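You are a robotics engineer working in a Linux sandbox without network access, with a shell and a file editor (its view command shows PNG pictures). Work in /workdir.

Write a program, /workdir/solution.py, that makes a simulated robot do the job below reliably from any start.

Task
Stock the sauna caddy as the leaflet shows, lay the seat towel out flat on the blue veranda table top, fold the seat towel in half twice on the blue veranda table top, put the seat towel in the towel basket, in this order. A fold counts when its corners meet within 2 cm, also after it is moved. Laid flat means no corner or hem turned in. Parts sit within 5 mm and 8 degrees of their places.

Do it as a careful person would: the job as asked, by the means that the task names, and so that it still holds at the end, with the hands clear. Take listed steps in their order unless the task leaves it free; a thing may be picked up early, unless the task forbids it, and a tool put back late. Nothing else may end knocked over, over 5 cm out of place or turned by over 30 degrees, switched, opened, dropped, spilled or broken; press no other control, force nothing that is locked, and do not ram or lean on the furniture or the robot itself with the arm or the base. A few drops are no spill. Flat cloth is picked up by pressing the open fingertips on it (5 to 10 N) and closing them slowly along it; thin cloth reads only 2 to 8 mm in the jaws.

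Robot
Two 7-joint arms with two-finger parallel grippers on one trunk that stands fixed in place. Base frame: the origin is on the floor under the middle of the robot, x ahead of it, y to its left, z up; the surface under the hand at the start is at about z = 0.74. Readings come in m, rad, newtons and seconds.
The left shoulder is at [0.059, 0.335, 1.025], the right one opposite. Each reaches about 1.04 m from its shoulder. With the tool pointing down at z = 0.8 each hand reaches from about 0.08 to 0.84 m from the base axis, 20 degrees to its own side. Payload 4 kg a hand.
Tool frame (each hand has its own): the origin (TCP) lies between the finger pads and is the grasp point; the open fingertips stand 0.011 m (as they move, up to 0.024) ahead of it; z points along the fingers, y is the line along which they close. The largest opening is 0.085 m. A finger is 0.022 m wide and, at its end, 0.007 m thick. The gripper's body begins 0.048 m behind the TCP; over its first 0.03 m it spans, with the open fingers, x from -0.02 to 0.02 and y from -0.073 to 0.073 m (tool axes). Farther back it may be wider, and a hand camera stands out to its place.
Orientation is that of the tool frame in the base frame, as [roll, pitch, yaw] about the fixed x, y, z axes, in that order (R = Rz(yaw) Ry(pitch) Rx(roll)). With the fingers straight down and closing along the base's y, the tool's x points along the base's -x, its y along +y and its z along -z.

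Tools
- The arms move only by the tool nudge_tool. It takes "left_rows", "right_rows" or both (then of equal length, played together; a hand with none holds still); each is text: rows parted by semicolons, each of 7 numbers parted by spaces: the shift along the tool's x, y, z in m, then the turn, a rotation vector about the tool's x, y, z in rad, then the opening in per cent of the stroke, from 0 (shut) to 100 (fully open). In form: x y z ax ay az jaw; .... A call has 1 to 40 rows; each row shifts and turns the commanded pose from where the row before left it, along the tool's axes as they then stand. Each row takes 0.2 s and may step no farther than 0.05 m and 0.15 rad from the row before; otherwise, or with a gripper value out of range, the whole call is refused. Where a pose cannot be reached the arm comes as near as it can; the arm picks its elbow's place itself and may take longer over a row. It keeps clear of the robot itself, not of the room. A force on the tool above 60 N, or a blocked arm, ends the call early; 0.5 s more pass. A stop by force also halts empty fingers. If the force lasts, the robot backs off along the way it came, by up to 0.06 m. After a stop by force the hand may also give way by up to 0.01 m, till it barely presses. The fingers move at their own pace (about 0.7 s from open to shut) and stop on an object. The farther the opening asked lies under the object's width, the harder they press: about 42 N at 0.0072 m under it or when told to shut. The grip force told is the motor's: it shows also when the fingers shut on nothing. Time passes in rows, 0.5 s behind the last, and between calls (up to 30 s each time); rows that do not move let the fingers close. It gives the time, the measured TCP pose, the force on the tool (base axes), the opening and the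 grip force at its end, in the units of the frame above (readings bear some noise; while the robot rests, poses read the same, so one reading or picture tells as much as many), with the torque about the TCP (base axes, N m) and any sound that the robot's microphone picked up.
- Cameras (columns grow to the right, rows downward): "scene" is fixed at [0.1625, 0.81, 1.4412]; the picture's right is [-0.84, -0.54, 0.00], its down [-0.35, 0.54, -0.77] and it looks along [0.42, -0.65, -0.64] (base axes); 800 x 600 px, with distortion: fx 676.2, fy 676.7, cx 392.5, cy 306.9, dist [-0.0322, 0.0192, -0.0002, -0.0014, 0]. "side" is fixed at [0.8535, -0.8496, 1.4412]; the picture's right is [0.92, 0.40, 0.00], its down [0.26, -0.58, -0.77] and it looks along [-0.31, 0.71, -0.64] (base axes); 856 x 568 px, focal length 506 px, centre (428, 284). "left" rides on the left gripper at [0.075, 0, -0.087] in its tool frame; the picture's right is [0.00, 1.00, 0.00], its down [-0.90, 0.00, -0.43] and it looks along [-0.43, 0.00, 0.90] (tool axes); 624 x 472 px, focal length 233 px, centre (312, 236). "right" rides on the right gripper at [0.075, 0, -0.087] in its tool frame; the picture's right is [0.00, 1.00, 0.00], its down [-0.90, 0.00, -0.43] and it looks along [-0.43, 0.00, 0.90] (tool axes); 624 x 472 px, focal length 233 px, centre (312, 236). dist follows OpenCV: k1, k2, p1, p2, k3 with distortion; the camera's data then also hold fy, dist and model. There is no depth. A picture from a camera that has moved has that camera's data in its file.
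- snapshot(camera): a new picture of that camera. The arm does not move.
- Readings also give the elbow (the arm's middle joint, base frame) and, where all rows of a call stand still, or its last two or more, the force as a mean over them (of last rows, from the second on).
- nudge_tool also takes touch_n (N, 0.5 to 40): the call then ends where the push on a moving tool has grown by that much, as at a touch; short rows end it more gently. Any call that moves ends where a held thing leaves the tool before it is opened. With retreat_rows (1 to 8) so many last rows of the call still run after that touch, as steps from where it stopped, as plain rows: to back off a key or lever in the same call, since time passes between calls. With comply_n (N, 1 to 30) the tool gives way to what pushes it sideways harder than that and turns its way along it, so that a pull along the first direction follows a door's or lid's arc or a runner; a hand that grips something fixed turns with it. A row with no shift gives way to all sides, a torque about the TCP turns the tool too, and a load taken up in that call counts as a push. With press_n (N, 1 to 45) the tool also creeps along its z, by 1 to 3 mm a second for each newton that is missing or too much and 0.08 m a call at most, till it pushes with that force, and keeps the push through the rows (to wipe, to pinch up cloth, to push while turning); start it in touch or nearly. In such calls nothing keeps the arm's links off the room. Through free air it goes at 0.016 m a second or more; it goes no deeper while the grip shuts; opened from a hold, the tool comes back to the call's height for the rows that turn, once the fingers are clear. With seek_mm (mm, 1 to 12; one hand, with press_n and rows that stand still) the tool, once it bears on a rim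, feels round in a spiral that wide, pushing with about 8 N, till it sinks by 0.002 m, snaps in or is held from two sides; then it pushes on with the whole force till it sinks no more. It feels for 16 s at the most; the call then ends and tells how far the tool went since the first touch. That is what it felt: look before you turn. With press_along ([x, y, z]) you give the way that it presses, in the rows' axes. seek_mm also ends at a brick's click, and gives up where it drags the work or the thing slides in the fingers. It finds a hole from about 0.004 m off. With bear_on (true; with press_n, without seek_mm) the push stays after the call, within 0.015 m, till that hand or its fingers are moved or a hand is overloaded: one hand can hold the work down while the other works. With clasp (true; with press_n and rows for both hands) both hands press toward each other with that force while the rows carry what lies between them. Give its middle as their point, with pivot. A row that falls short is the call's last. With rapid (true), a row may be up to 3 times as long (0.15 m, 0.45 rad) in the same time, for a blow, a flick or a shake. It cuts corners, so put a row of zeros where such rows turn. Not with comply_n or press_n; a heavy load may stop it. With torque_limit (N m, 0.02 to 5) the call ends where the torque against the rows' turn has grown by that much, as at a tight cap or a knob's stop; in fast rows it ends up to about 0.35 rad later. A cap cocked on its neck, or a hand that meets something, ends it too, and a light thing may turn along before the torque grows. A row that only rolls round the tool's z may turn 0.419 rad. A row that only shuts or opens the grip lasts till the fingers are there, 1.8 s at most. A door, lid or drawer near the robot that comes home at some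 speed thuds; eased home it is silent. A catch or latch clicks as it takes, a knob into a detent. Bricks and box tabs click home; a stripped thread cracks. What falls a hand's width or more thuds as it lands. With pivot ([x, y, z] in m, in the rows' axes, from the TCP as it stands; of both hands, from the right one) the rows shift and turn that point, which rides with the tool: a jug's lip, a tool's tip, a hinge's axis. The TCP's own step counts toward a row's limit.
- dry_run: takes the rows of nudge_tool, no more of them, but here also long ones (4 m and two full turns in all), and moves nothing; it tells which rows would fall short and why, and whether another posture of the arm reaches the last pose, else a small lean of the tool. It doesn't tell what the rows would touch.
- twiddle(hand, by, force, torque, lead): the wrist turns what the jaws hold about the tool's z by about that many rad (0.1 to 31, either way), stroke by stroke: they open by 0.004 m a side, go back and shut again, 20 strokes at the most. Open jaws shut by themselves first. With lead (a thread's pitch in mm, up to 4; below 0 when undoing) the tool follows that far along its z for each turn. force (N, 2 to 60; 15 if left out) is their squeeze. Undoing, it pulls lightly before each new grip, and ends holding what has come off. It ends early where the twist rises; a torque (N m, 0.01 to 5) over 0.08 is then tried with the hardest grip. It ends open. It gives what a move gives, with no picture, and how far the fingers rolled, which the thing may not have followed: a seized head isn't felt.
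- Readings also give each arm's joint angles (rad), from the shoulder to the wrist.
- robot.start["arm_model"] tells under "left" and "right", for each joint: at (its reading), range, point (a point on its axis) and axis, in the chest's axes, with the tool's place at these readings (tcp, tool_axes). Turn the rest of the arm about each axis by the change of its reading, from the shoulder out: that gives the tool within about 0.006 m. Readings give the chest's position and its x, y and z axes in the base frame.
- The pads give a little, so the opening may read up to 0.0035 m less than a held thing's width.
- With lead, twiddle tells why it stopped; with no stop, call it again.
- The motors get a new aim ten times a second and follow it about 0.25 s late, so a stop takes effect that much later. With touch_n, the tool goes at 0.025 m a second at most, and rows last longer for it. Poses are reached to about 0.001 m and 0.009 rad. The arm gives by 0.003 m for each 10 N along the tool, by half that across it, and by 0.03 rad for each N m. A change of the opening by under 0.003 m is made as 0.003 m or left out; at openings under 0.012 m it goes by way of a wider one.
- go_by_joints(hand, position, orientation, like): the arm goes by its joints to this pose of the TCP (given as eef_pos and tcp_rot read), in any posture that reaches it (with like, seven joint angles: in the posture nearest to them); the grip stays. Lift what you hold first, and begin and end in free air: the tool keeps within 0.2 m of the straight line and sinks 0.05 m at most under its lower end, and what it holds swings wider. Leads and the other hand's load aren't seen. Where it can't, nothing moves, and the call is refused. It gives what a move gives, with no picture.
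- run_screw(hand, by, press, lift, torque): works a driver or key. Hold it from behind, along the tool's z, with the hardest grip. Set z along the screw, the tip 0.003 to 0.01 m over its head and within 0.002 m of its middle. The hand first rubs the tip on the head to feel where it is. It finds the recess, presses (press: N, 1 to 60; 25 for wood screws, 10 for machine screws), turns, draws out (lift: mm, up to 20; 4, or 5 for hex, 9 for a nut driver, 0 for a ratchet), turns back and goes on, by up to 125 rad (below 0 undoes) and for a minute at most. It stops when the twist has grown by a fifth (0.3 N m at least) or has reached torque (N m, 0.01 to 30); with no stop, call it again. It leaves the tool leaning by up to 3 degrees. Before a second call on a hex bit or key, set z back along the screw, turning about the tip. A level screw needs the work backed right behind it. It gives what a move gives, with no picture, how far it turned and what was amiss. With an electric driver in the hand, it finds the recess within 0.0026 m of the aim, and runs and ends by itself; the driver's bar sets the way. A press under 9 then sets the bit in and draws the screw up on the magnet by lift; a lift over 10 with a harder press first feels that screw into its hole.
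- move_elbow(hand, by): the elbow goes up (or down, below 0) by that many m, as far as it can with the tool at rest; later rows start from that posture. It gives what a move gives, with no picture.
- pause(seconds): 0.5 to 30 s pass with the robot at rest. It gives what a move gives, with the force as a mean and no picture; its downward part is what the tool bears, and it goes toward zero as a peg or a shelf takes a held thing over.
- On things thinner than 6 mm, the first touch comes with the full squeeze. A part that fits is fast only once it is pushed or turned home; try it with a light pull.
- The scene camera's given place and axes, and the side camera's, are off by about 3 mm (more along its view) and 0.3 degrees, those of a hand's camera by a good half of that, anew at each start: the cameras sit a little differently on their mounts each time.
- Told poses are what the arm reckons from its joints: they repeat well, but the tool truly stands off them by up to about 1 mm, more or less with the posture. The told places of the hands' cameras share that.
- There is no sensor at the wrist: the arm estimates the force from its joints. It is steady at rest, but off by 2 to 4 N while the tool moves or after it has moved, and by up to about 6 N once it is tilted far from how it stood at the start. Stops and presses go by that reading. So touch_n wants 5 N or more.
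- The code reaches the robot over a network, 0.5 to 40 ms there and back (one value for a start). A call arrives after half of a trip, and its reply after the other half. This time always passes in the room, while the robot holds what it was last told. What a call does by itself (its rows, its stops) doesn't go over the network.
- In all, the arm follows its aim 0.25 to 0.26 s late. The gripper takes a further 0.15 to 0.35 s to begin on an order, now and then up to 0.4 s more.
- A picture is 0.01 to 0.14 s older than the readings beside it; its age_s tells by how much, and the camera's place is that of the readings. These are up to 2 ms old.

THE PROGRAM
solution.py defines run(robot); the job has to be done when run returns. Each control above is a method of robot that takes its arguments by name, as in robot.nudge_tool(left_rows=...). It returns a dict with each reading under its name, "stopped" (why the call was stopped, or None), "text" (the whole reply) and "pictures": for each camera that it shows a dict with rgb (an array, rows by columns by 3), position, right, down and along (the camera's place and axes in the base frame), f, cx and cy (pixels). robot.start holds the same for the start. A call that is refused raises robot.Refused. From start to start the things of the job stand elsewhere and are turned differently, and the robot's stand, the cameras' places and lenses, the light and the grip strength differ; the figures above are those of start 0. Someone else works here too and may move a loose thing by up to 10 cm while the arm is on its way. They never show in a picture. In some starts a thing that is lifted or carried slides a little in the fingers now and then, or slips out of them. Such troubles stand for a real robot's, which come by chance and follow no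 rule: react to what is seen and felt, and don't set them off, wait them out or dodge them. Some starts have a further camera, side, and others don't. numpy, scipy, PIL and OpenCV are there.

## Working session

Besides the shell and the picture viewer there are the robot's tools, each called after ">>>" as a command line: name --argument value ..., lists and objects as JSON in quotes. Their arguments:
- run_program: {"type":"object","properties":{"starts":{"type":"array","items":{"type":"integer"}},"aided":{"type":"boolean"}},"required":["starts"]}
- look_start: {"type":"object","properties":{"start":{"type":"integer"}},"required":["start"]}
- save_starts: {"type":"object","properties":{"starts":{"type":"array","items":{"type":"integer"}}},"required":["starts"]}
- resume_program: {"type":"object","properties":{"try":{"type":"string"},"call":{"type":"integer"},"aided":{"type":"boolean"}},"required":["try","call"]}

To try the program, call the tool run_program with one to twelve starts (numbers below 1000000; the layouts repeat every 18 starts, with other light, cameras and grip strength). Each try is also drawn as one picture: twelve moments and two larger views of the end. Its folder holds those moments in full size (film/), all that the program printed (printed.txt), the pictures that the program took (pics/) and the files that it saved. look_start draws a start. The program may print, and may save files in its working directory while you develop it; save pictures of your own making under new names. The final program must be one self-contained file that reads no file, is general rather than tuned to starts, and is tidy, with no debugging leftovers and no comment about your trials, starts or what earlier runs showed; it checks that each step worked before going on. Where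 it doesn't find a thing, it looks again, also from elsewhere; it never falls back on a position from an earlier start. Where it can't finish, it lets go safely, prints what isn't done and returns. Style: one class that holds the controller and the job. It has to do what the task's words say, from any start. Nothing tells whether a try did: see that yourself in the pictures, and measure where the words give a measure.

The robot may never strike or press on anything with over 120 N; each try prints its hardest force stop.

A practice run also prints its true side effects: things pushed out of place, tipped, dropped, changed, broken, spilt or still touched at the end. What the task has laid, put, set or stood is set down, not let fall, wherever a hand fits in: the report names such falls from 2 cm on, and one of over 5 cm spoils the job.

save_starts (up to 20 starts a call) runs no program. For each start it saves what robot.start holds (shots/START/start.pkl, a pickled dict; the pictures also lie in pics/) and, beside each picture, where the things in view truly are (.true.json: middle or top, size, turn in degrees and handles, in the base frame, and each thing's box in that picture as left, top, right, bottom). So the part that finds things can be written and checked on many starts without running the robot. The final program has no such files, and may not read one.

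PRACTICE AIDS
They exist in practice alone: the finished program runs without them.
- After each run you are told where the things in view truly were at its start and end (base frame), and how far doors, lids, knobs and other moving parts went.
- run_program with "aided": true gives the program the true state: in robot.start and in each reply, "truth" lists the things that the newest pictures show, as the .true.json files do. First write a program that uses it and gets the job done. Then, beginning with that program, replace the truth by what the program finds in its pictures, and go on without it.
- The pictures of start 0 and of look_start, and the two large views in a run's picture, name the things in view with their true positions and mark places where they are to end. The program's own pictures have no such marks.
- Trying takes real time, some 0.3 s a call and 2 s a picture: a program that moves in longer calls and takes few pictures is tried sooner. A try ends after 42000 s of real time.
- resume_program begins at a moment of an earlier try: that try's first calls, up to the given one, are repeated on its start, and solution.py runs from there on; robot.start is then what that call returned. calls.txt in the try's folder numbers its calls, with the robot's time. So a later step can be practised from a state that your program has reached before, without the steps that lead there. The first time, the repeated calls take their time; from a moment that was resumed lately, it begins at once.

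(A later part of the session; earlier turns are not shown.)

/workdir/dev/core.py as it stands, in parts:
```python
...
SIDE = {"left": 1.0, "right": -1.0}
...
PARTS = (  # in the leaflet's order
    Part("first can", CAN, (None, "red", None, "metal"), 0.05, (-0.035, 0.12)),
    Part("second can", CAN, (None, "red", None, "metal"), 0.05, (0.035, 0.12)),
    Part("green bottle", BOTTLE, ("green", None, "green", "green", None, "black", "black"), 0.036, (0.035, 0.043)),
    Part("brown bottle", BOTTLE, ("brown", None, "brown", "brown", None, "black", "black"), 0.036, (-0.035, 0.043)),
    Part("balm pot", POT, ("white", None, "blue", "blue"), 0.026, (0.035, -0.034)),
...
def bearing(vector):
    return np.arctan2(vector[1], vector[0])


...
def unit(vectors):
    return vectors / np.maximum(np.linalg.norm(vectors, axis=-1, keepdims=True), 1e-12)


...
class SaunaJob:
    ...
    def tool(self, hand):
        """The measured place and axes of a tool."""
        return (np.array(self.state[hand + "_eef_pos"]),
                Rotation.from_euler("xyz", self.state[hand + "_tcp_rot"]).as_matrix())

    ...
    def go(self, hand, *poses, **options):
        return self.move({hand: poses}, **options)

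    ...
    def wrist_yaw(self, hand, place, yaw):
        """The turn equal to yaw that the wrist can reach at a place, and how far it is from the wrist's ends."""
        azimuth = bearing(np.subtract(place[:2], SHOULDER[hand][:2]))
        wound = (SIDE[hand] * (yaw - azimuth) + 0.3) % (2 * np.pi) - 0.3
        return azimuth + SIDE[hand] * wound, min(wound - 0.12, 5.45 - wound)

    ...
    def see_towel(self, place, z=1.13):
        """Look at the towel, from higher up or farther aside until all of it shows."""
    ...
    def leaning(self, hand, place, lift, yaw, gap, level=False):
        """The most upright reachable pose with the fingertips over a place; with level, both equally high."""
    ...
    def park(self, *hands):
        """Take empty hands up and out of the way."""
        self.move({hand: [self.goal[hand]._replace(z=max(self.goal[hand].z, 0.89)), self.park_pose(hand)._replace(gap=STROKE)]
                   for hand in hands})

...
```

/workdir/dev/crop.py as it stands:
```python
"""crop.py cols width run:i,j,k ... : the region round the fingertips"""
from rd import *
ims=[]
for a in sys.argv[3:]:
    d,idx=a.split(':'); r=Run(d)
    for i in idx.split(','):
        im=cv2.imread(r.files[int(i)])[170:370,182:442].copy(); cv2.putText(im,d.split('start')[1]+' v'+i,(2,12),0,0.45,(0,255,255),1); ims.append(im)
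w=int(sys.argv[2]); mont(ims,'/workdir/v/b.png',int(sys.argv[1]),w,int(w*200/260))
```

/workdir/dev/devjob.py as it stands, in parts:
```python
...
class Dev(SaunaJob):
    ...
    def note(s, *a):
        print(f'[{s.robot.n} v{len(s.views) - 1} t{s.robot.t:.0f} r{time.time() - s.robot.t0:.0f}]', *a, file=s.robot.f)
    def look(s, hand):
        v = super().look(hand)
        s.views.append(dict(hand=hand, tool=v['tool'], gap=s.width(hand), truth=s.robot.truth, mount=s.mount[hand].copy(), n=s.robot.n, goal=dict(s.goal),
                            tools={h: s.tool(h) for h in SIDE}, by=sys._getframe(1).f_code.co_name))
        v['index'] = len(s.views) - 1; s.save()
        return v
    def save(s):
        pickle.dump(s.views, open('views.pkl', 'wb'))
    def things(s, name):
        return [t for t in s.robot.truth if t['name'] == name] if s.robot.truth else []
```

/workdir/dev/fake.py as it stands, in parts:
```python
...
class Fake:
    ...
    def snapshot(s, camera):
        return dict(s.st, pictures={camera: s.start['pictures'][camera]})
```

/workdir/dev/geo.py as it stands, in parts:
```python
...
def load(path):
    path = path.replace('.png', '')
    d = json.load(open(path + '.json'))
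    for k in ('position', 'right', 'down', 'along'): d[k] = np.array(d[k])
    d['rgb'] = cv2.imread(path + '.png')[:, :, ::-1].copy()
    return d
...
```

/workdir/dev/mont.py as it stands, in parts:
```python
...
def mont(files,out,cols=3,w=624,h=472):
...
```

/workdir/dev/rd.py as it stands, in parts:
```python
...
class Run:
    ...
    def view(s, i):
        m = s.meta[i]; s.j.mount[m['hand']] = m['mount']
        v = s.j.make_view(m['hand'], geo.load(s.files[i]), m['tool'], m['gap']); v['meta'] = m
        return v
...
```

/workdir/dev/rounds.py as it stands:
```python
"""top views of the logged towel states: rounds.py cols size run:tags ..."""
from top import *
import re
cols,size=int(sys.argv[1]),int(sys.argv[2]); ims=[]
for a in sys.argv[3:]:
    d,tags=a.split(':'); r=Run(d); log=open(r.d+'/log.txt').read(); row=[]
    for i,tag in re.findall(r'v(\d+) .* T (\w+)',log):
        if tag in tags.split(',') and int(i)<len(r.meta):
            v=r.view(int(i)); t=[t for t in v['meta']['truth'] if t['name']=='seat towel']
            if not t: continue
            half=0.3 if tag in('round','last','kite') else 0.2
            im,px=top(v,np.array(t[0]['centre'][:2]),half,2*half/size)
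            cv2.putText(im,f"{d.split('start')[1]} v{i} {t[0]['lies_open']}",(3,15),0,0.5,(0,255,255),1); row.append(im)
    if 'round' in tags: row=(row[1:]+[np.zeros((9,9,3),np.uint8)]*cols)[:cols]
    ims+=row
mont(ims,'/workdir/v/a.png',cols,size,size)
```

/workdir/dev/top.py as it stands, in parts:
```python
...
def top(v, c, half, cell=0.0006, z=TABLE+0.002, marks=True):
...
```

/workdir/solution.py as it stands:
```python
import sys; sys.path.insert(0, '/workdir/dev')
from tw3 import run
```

View /workdir/v/a.png

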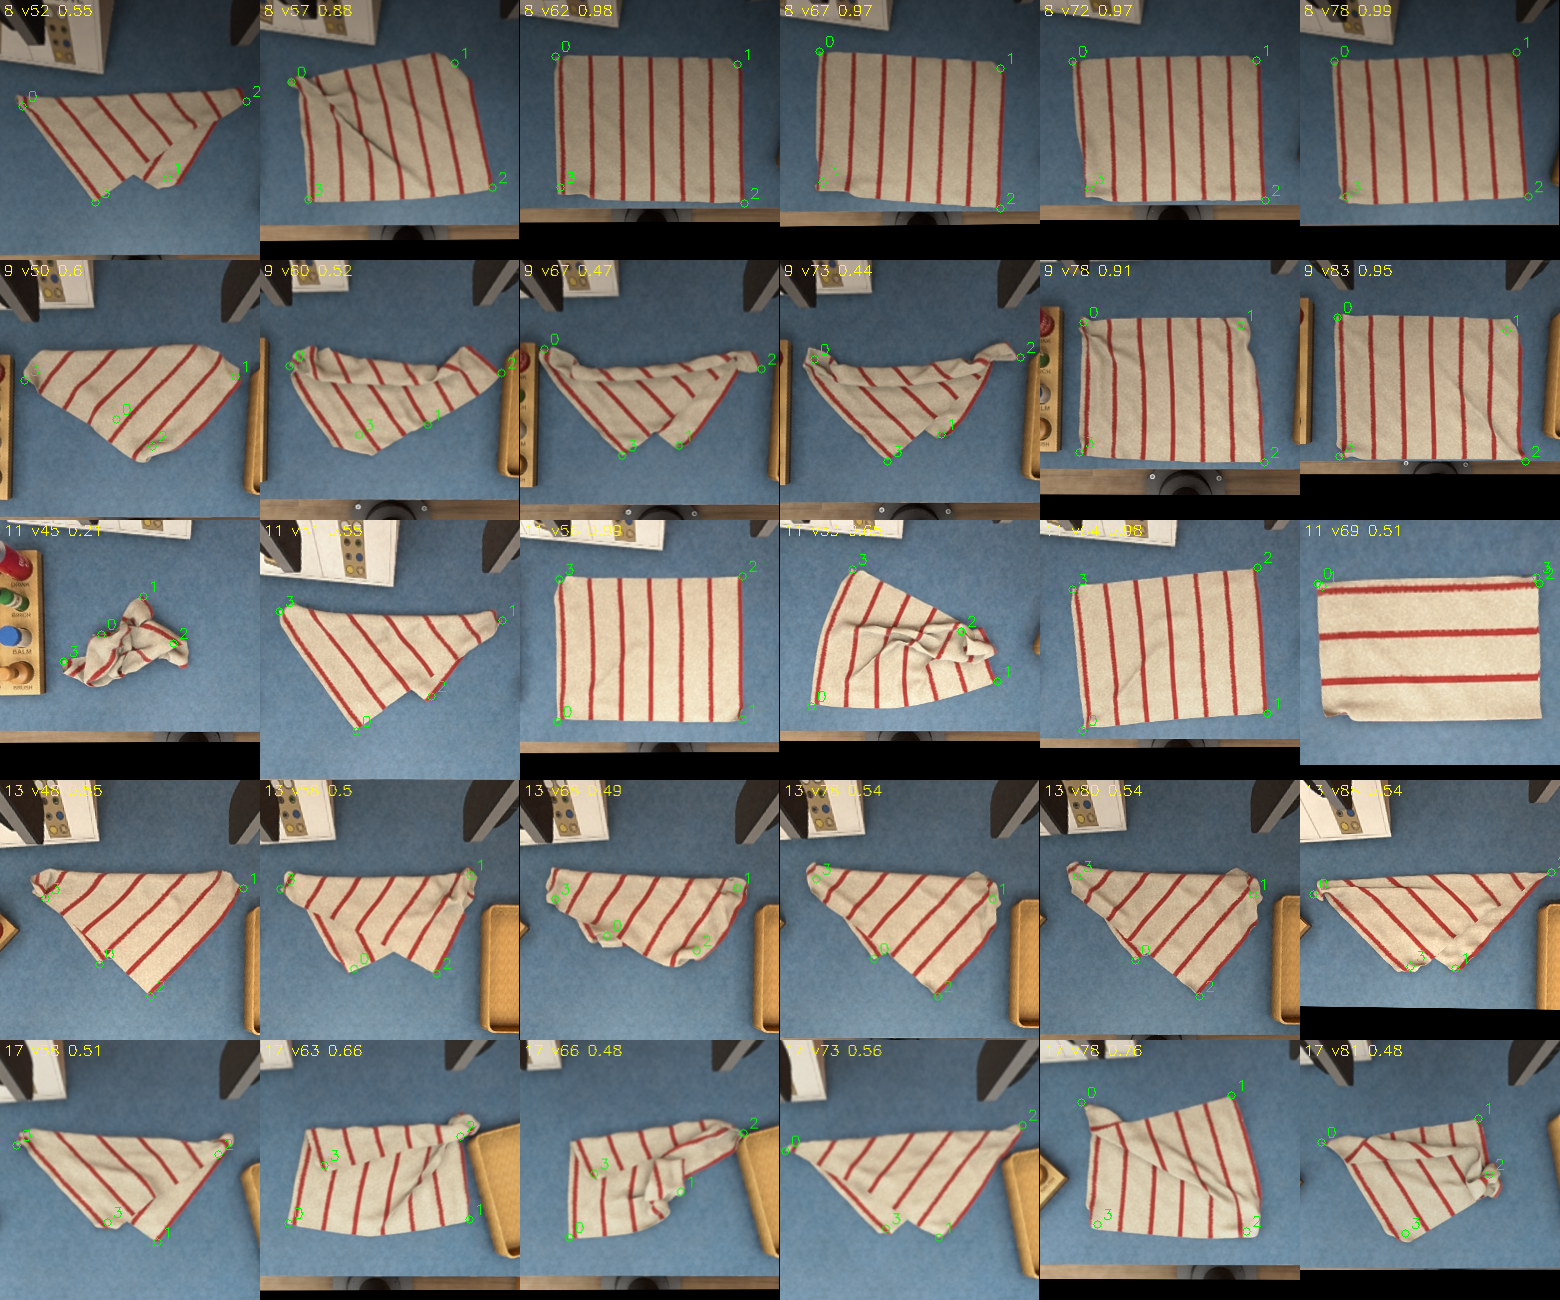

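```bash
cd /workdir/dev; python crop.py 6 260 012_start11:52,53,57,58,54,55 012_start17:64,65,79,80,59,60 012_start8:58,59,60,61,63,64,68,69,65,66,70,71 012_start14:54,55,56,57,69,70
```

```text
(no output)
```

View /workdir/v/b.png

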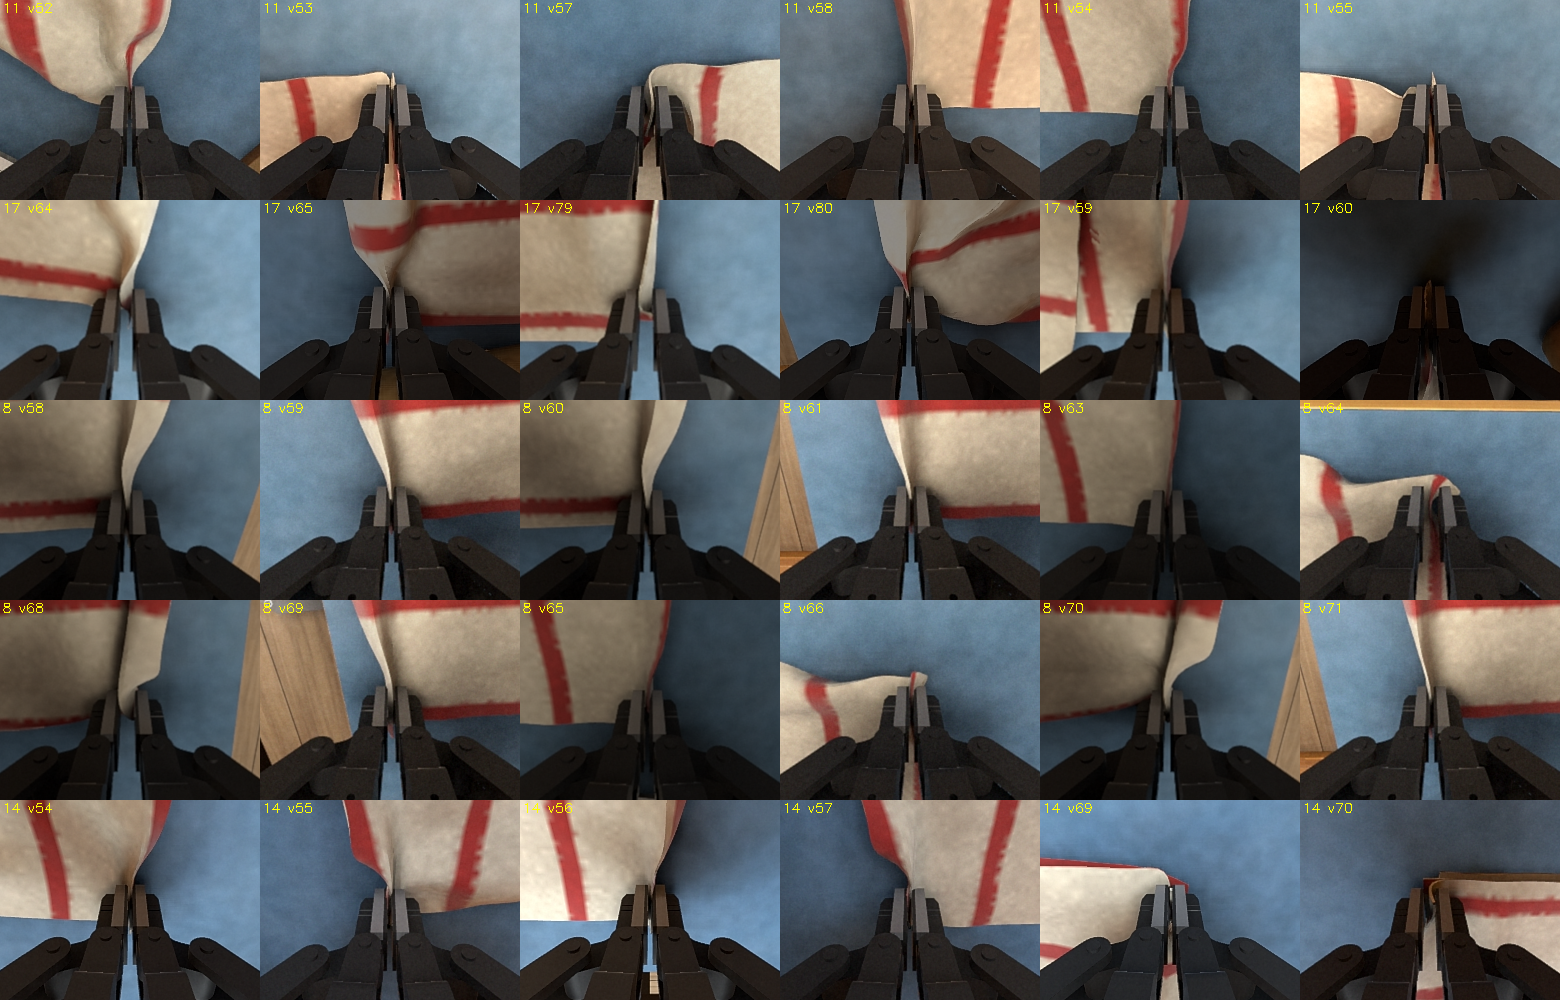

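```bash
cd /workdir/dev; cat top.py; python rounds.py 7 222 012_start8:kite 012_start9:kite 012_start14:kite 012_start13:kite 012_start17:kite 012_start11:kite 2>&1 | tail -3; sed -n 1,400p ../runs/012_start14/calls.txt | sed -n 148,172p | cut -c1-60 | tr '\n' ';'
```

```text
from rd import *
def top(v, c, half, cell=0.0006, z=TABLE+0.002, marks=True):
    g = plane_grid(np.array(c)-half, np.array(c)+half, cell)[::-1, ::-1]
    im = (np.clip(sample(v['rgb'], project(v, raised(g, z))),0,1)*255).astype(np.uint8)[..., ::-1].copy()
    px = lambda p: (int((c[1]+half-p[1])/cell), int((c[0]+half-p[0])/cell))
    if marks:
        for t in v['meta']['truth'] or []:
            if t['name']=='seat towel':
                for i,p in enumerate(t['own_corners']):
                    q = on_plane(v, project(v, np.array(p)), z)
                    cv2.circle(im, px(q), 4, (0,255,0), 1); cv2.putText(im, str(i), (px(q)[0]+5,px(q)[1]-5), 0, 0.5, (0,255,0), 1)
    return im, px
148 235.3 s snapshot;149 237.9 s nudge_tool;150 241.1 s nudge_tool;151 243.9 s nudge_tool;152 252.7 s nudge_tool;153 252.8 s snapshot;154 256.9 s nudge_tool;155 260.6 s nudge_tool;156 263.0 s nudge_tool;157 263.0 s snapshot;158 268.8 s nudge_tool;159 271.7 s nudge_tool;160 280.5 s nudge_tool;161 280.5 s snapshot;162 281.9 s nudge_tool;163 284.5 s nudge_tool;164 287.9 s nudge_tool;165 289.4 s nudge_tool;166 291.7 s nudge_tool;167 293.0 s nudge_tool;168 295.4 s nudge_tool;169 299.3 s nudge_tool;170 303.0 s nudge_tool;171 304.7 s nudge_tool;172 304.7 s snapshot;
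```

View /workdir/v/a.png

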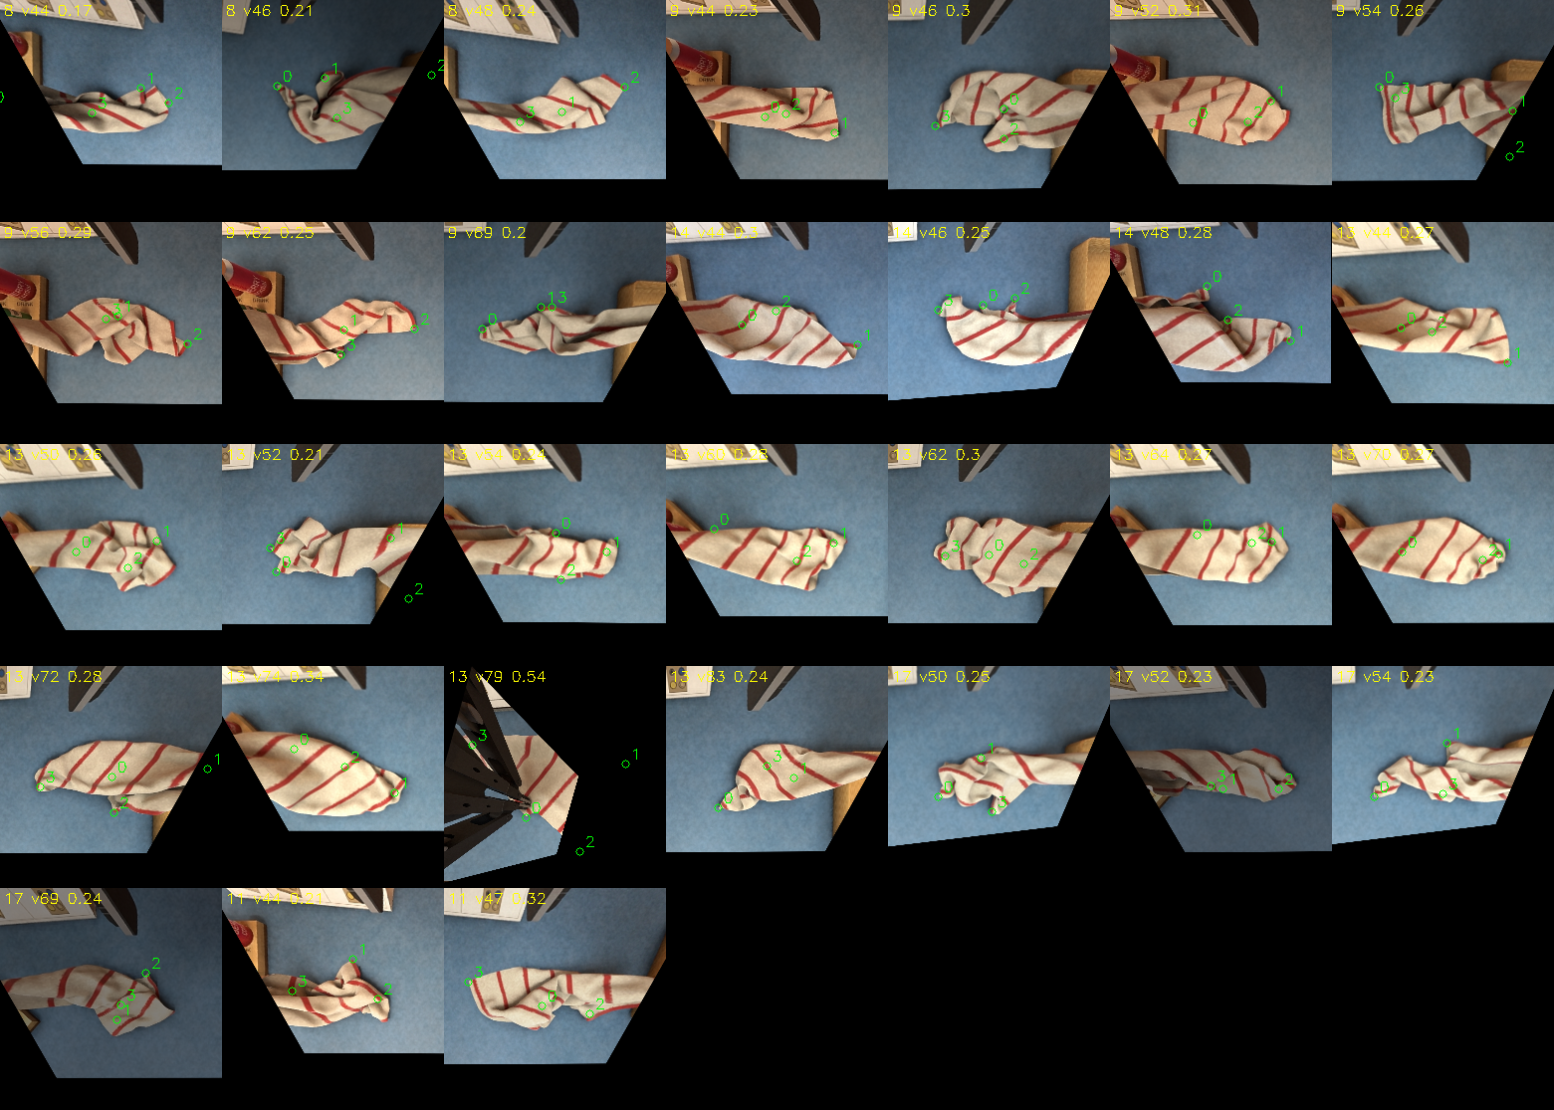

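```bash
cd /workdir/dev; cat > t16.py <<'EOF'
from top import *
ims=[]
for d,i in (('012_start14',42),('012_start14',40),('012_start14',41),('011_start10',42),('011_start10',40),('011_start10',41)):
    r=Run(d); v=r.view(i); t=[t for t in v['meta']['truth'] if t['name']=='seat towel'][0]
    im,px=top(v,np.array(t['centre'][:2]),0.16,0.32/500); ims.append(im); print(v['origin'])
mont(ims,'/workdir/v/a.png',3,500,500)
import json
H={}
for f in sorted(glob.glob('/workdir/shots/*/pics/000_scene.true.json')):
    T=json.load(open(f)); T=T if isinstance(T,list) else T['things']
    t=[t for t in T if t['name']=='seat towel'][0]
    print(f.split('/')[3],np.round((np.array(t['own_corners'])[:,:2]-t['centre'][:2])*1000).ravel(),t['lies_open'])
EOF
python t16.py
```

```text
[0.4157 0.1105 1.2273]
[ 0.2855 -0.1997  1.2174]
[ 0.4771 -0.2861  1.2179]
[0.4251 0.1262 1.2272]
[ 0.2835 -0.1995  1.2178]
[ 0.4771 -0.2864  1.2167]
0 [  10.  105.   65.  -43.  -54. -116.  -99.   51.] 0.27
1 [  10.  105.   65.  -43.  -54. -116.  -99.   51.] 0.27
10 [   4.  116.   65.  -33.  -33. -118.  -55.   63.] 0.24
11 [  10.  105.   65.  -43.  -54. -115.  -99.   52.] 0.27
12 [  10.  105.   65.  -43.  -54. -116.  -99.   51.] 0.27
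13 [  10.  105.   65.  -43.  -54. -115.  -99.   52.] 0.27
14 [  10.  105.   65.  -43.  -54. -115.  -99.   52.] 0.27
15 [  10.  105.   65.  -43.  -54. -115.  -99.   51.] 0.27
16 [  10.  105.   65.  -43.  -54. -116.  -99.   51.] 0.27
17 [  10.  105.   65.  -43.  -54. -115.  -99.   52.] 0.27
2 [  10.  105.   65.  -43.  -54. -115.  -99.   52.] 0.27
3 [  10.  105.   65.  -43.  -54. -116.  -99.   51.] 0.27
4 [  10.  105.   65.  -43.  -54. -115.  -99.   52.] 0.27
5 [  10.  105.   65.  -43.  -54. -116.  -99.   51.] 0.27
6 [  10.  105.   65.  -43.  -54. -116.  -99.   51.] 0.27
7 [  10.  105.   65.  -43.  -54. -116.  -99.   51.] 0.27
8 [  10.  105.   65.  -43.  -54. -116.  -99.   51.] 0.27
9 [  10.  105.   65.  -43.  -54. -115.  -99.   51.] 0.27
```

View /workdir/v/a.png

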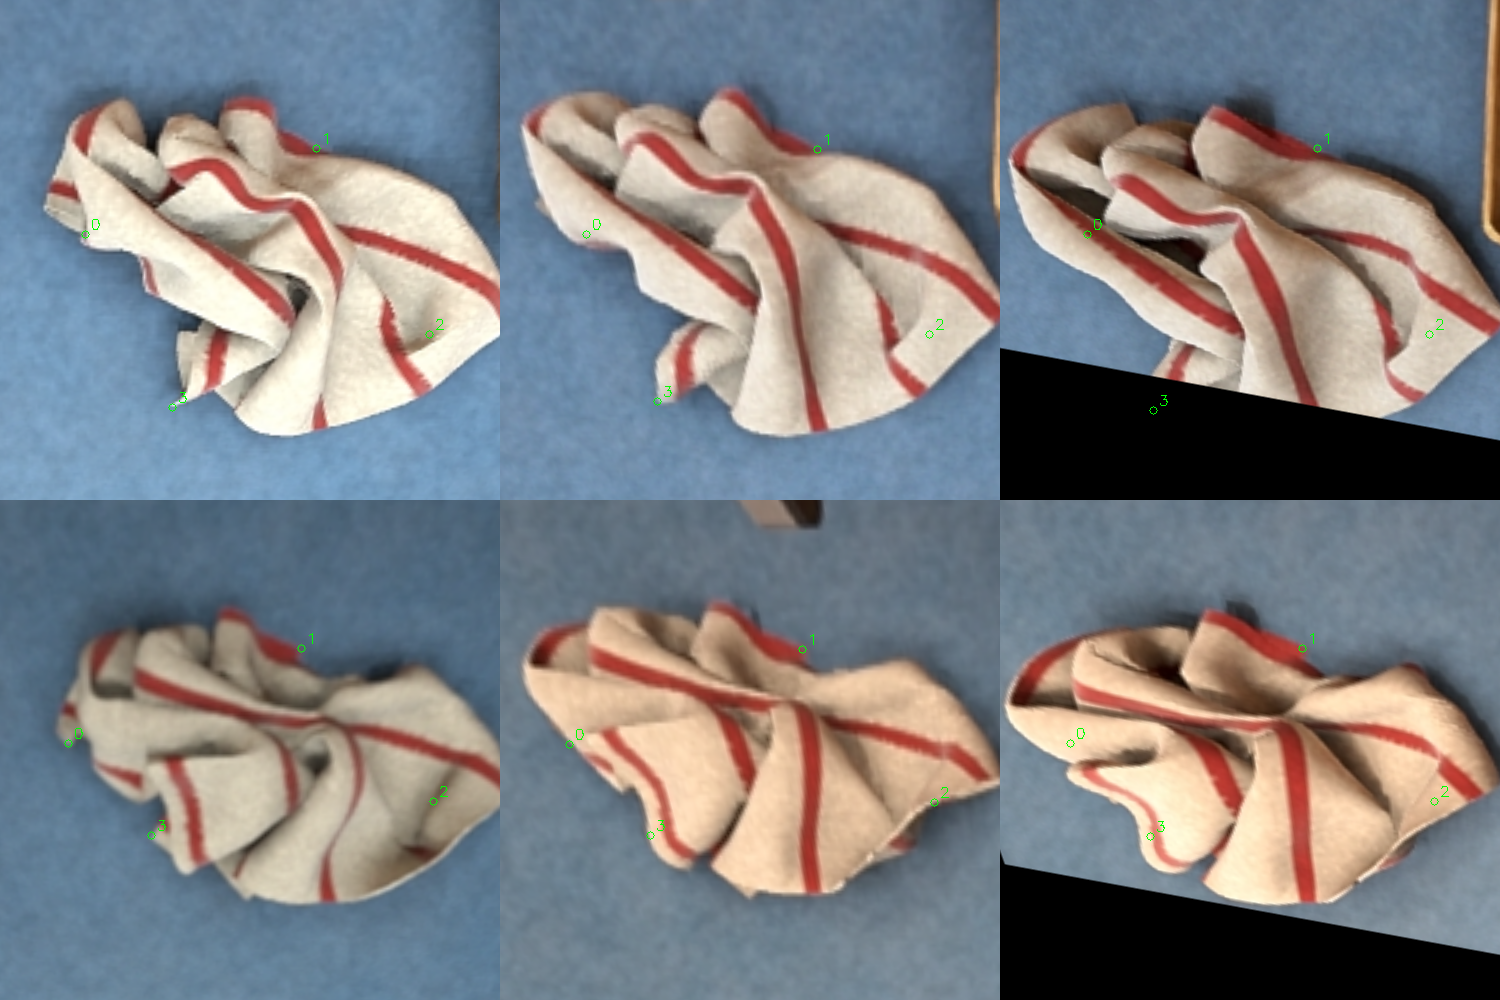

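```bash
cd /workdir/dev; cat > corn.py <<'EOF'
"""corn.py run:i,j ... : the four corners close up"""
from top import *
ims=[]
for a in sys.argv[1:]:
    d,idx=a.split(':'); r=Run(d)
    for i in idx.split(','):
        v=r.view(int(i)); t=[t for t in v['meta']['truth'] if t['name']=='seat towel'][0]
        for k,c in enumerate(t['own_corners']):
            im,px=top(v,np.array(c[:2]),0.045,0.09/190); cv2.putText(im,f"{d.split('start')[1]} v{i} z{1000*(c[2]-0.741):.0f}",(3,15),0,0.5,(0,255,255),1); ims.append(im)
mont(ims,'/workdir/v/a.png',8,190,190)
EOF
python corn.py 012_start8:57,62,67,72,78,83 012_start14:58,63 012_start11:56,64 012_start9:78,83; grep -h sheet ../runs/012_start{8,11,14}/log.txt | cut -c1-90 | grep -v "area 0.[2-6][0-9]*$"
```

```text
[224 v57 t422 r1381] sheet [  1.  12. -36. -38.] stray 43.2 area 0.912
[244 v62 t458 r1505] sheet [ 4. -0. -0.  2.] stray 15.4 area 1.007
[264 v67 t506 r1702] sheet [ 5. -1. -5.  7.] stray 15.5 area 1.006
[284 v72 t550 r1841] sheet [-18.   4.   8.  -1.] stray 14.3 area 0.992
[306 v78 t594 r1974] sheet [ 3.  3. -0.  5.] stray 13.6 area 1.021
[306 v78 t594 r1974] sheet [ 3.  3. -0.  5.] stray 13.6 area 1.021
[326 v83 t641 r2142] sheet [ 6.  3. 16.  1.] stray 5.6 area 1.052
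[326 v83 t641 r2142] sheet [ 6.  3. 16.  1.] stray 5.6 area 1.052
[346 v88 t690 r2293] sheet [ 2. 56. 58. 29.] stray 60.2 area 1.314
[346 v88 t690 r2293] sheet [ 2. 56. 58. 29.] stray 60.2 area 1.314
[210 v56 t364 r854] sheet [ 3. -3. -1.  3.] stray 10.4 area 1.009
[247 v64 t442 r1127] sheet [-5.  4.  6. -4.] stray 8.1 area 1.007
[267 v69 t487 r1322] sheet [ 3.  4. 10.  1.] stray 11.2 area 1.036
[267 v69 t487 r1322] sheet [ 3.  4. 10.  1.] stray 11.2 area 1.036
[287 v74 t536 r1505] sheet [  9. -23.  69.  95.] stray 90.3 area 1.24
[287 v74 t536 r1505] sheet [  9. -23.  69.  95.] stray 90.3 area 1.24
[226 v58 t429 r1308] sheet [-2. -0.  4.  2.] stray 6.8 area 1.01
[246 v63 t472 r1472] sheet [3. 3. 6. 1.] stray 8.8 area 1.031
[246 v63 t472 r1472] sheet [3. 3. 6. 1.] stray 8.8 area 1.031
[266 v68 t519 r1711] sheet [10.  6. -1.  6.] stray 3.4 area 1.073
```

View /workdir/v/a.png

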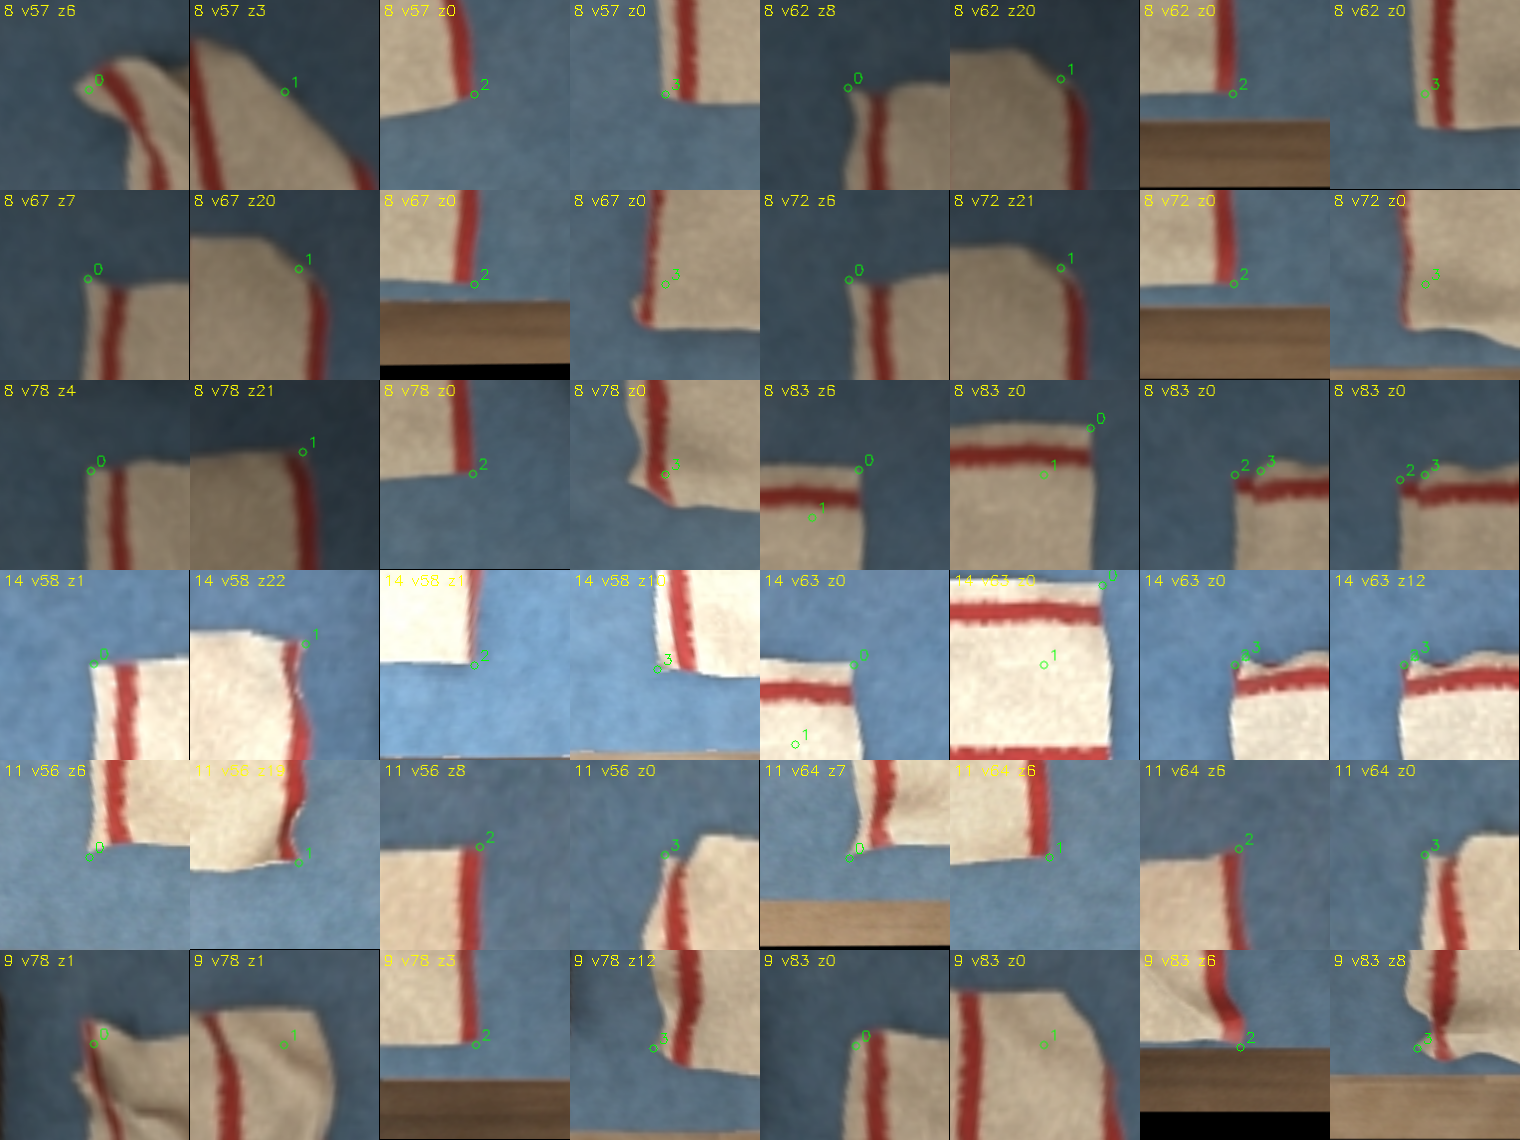

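```bash
cd /workdir/dev
cat > res.py <<'EOF'
"""set a job up for a resumed try"""
from devjob import *
import re
class R(Dev):
    DEPTH=0.002; INSET=0.012; GAP=0.04; ROUNDS=6; FOLD_GAP=0.04
    def restore(s, run):
        log = open(f'/workdir/runs/{run}/log.txt').read(); f = lambda t: np.array(t.split(), float)
        m = re.findall(r'calibrated \[(.*?)\] \S+ \[(.*?)\]', log)[-1]
        s.caddy = f(m[0]); s.mount['left'] = f(m[1]) / 1000
        s.leaflet = f(re.findall(r'leaflet \[(.*?)\]', log)[-1]); s.basket = f(re.findall(r'basket \[(.*?)\]', log)[-1])
        s.front = float(re.findall(r'front ([\d.]+)', log)[-1]); s.site = f(re.findall(r'site \[(.*?)\]', log)[-1])
        s.stocked = list(PARTS)
        s.note('calibrated', s.caddy, 1, s.mount['left'] * 1000); s.note('leaflet', s.leaflet); s.note('front', s.front, 'basket', s.basket); s.note('site', s.site); s.note('STOCKED')
        for h in SIDE:
            s.goal[h] = s.goal[h]._replace(yaw=s.wrist_yaw(h, s.goal[h], s.goal[h].yaw)[0])
    def truth(s):
        return (s.things('seat towel') or [None])[0]
    def tell(s, tag):
        t = s.truth()
        if t: s.note('T', tag, 'open', t['lies_open'], 'top', t['top_z'], t['own_corners'])
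    def true_corners(s, tag=None):
        s.robot.snapshot(camera='scene')
        c = np.array(s.truth()['own_corners'])
        if tag: s.note('C', tag, np.round((c - (0, 0, 0.741)) * 1000).astype(int).tolist(), s.truth()['top_z'])
        return c
    def peek(s, *hands):
        for h in hands: s.look(h)
    def scene(s):
        s.robot.snapshot(camera='scene')
def guard(fn, cls=R):
    def run(robot):
        j = cls(robot)
        try: fn(j)
        except Exception: j.note(traceback.format_exc())
        finally: j.save()
    return run
EOF
cat > ir1.py <<'EOF'
from res import *
def pad(j, hand, place, lift, way):
    yaws = [j.wrist_yaw(hand, place, bearing(way) + k * np.pi / 2) for k in (1, -1)]
    yaw = min(yaws, key=lambda c: abs(c[0] - SIDE[hand] * 1.2) + 10 * (c[1] < 0.35))[0]
    return lambda p, z: j.leaning(hand, p, z, yaw, 0.0, level=True)
def main(j):
    j.restore('012_start11')
    c = j.true_corners('begin'); mid = c[:, :2].mean(0); j.park(*SIDE)
    for k in (1, 2, 0, 3):
        hand = 'left' if c[k, 1] > mid[1] else 'right'
        out = unit(unit(c[k, :2] - c[k - 1, :2]) + unit(c[k, :2] - c[(k + 1) % 4, :2]))
        at = pad(j, hand, c[k, :2], 0, out); p = c[k, :2]
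        j.go(hand, at(p - 0.06 * out, 0.1), at(p - 0.06 * out, 0.03), rest=1); j.look(hand)
        j.go(hand, at(p - 0.06 * out, 0.0045), rest=1)
        j.go(hand, at(p + 0.03 * out, 0.0045), at(p + 0.03 * out, 0.03), at(p - 0.02 * out, 0.05), pace=0.015, rest=1); j.look(hand)
        p = j.true_corners(f'{k} skim')[k, :2]
        j.go(hand, at(p - 0.05 * out, 0.03), at(p - 0.05 * out, 0.0045), rest=1)
        j.go(hand, at(p - 0.013 * out, 0.0045), pace=0.015)
        j.go(hand, at(p - 0.013 * out, -0.002), rest=5); j.note(j.state[hand + '_ft_force'], j.tool(hand)[0])
        j.true_corners(f'{k} pressing')
        j.go(hand, at(p - 0.013 * out, 0.05), rest=2); j.look(hand)
        j.true_corners(f'{k} pressed')
        j.park(hand)
    j.see_towel(j.site); j.tell('round')
run = guard(main)
EOF
echo "import sys; sys.path.insert(0, '/workdir/dev')
from ir1 import run" > ../solution.py
```

```text
(no output)
```

>>> resume_program --try "012_start11" --call 210 --aided true

```text
start 11: the program ran to its end; ended at 438 s after 60 calls; force stops 0; side effects: none; picture: runs/013_start11/film.png
truly, at the start (base frame, m): sauna caddy middle [0.518, 0.431, 0.751], turned -89.0 degrees; brown scent bottle middle [0.473, 0.252, 0.785], turned -10.0 degrees; green scent bottle middle [0.456, 0.054, 0.785], turned 76.0 degrees; grey scent bottle middle [0.583, 0.138, 0.785], turned 20.0 degrees; foot balm pot middle [0.299, 0.191, 0.766], turned 135.0 degrees; round yellow soap middle [0.364, 0.019, 0.758], turned -65.0 degrees; round bath brush middle [0.482, 0.181, 0.773], turned -59.0 degrees; berry cordial can middle [0.591, 0.212, 0.786], turned 46.0 degrees; berry cordial can middle [0.641, -0.006, 0.786], turned 26.0 degrees; seat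 towel middle [0.446, -0.115, 0.759], its own corners [[0.456, -0.01, 0.741], [0.511, -0.158, 0.741], [0.392, -0.23, 0.742], [0.347, -0.063, 0.756]], 27% lying open; blue veranda table top top [0.62, -0.05, 0.74], turned -90.0 degrees; towel basket top [0.538, -0.43, 0.745], turned -114.0 degrees; towel basket middle [0.538, -0.43, 0.76], turned -114.0 degrees; sauna caddy leaflet middle [0.83, 0.223, 0.873], turned -95.0 degrees
truly, at the end (base frame, m): sauna caddy middle [0.518, 0.431, 0.751], turned -89.0 degrees; brown scent bottle middle [0.561, 0.468, 0.793], turned -92.0 degrees; green scent bottle middle [0.563, 0.397, 0.793], turned 136.0 degrees; grey scent bottle middle [0.483, 0.466, 0.793], turned 19.0 degrees; foot balm pot middle [0.484, 0.395, 0.774], turned 135.0 degrees; round yellow soap middle [0.405, 0.463, 0.766], turned -65.0 degrees; round bath brush middle [0.407, 0.393, 0.781], turned -59.0 degrees; berry cordial can middle [0.639, 0.399, 0.794], turned 39.0 degrees; berry cordial can middle [0.637, 0.47, 0.794], turned 25.0 degrees; seat towel middle [0.487, 0.055, 0.741], its own corners [[0.32, 0.269, 0.744], [0.32, -0.161, 0.749], [0.653, -0.159, 0.749], [0.655, 0.273, 0.743]], 99% lying open; blue veranda table top top [0.62, -0.05, 0.74], turned -90.0 degrees; towel basket top [0.538, -0.43, 0.745], turned -114.0 degrees; towel basket middle [0.538, -0.43, 0.76], turned -114.0 degrees
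```

```bash
cd /workdir/runs; d=$(ls -d 013*); cat $d/log.txt | cut -c1-200
```

```text
[0 v-1 t364 r0] calibrated [0.5185 0.432  4.7348] 1 [0.7416 0.1548 0.2183 0.5557 1.5992 0.9539]
[0 v-1 t364 r0] leaflet [ 0.7348  0.2318 -0.0935]
[0 v-1 t364 r0] front 0.27400000000000013 basket [ 0.5363 -0.4247 -0.4135]
[0 v-1 t364 r0] site [0.49  0.025]
[0 v-1 t364 r0] STOCKED
[1 v-1 t364 r1] C begin [[320, 266, 6], [327, -155, 19], [653, -159, 8], [648, 264, 0]] 0.76
[8 v1 t374 r16] C 1 skim [[320, 266, 6], [320, -162, 9], [653, -159, 8], [648, 264, 0]] 0.751
[11 v1 t378 r25] [-0.1, -1.3, 8.7] [ 0.3292 -0.1522  0.7653]
[12 v1 t378 r26] C 1 pressing [[320, 266, 6], [318, -162, 0], [653, -159, 8], [648, 264, 0]] 0.751
[15 v2 t380 r30] C 1 pressed [[320, 266, 6], [320, -162, 8], [653, -159, 8], [648, 264, 0]] 0.751
[22 v4 t391 r46] C 2 skim [[320, 266, 6], [320, -162, 8], [653, -159, 8], [648, 264, 0]] 0.751
[25 v4 t395 r57] [0.7, -2.0, 4.6] [ 0.6443 -0.1497  0.7654]
[26 v4 t395 r58] C 2 pressing [[320, 266, 6], [320, -162, 8], [655, -159, 0], [648, 264, 0]] 0.751
[29 v5 t396 r63] C 2 pressed [[320, 266, 6], [320, -162, 8], [653, -159, 8], [648, 264, 0]] 0.751
[36 v7 t409 r81] C 0 skim [[319, 270, 3], [320, -162, 8], [653, -159, 8], [648, 264, 0]] 0.751
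[39 v7 t413 r91] [-1.6, -1.4, 15.5] [0.3291 0.2604 0.7655]
[40 v7 t413 r92] C 0 pressing [[320, 269, -1], [320, -162, 8], [653, -159, 8], [648, 264, 0]] 0.751
[43 v8 t414 r96] C 0 pressed [[319, 269, 3], [320, -162, 8], [653, -159, 8], [648, 264, 0]] 0.751
[50 v10 t425 r113] C 3 skim [[320, 269, 3], [320, -161, 8], [653, -159, 8], [655, 273, 3]] 0.75
[53 v10 t429 r122] [-1.1, 1.2, 5.1] [0.6469 0.2634 0.7655]
[54 v10 t429 r123] C 3 pressing [[320, 269, 3], [320, -161, 8], [653, -159, 8], [656, 273, 0]] 0.75
[57 v11 t431 r127] C 3 pressed [[320, 269, 3], [320, -161, 8], [653, -159, 8], [655, 273, 2]] 0.75
[60 v12 t438 r133] T round open 0.99 top 0.75 [[0.32, 0.269, 0.744], [0.32, -0.161, 0.749], [0.653, -0.159, 0.749], [0.655, 0.273, 0.743]]
```

```bash
cd /workdir/dev; python crop.py 6 260 013_start11:0,1,2,3,4,5,6,7,8,9,10,11
```

```text
(no output)
```

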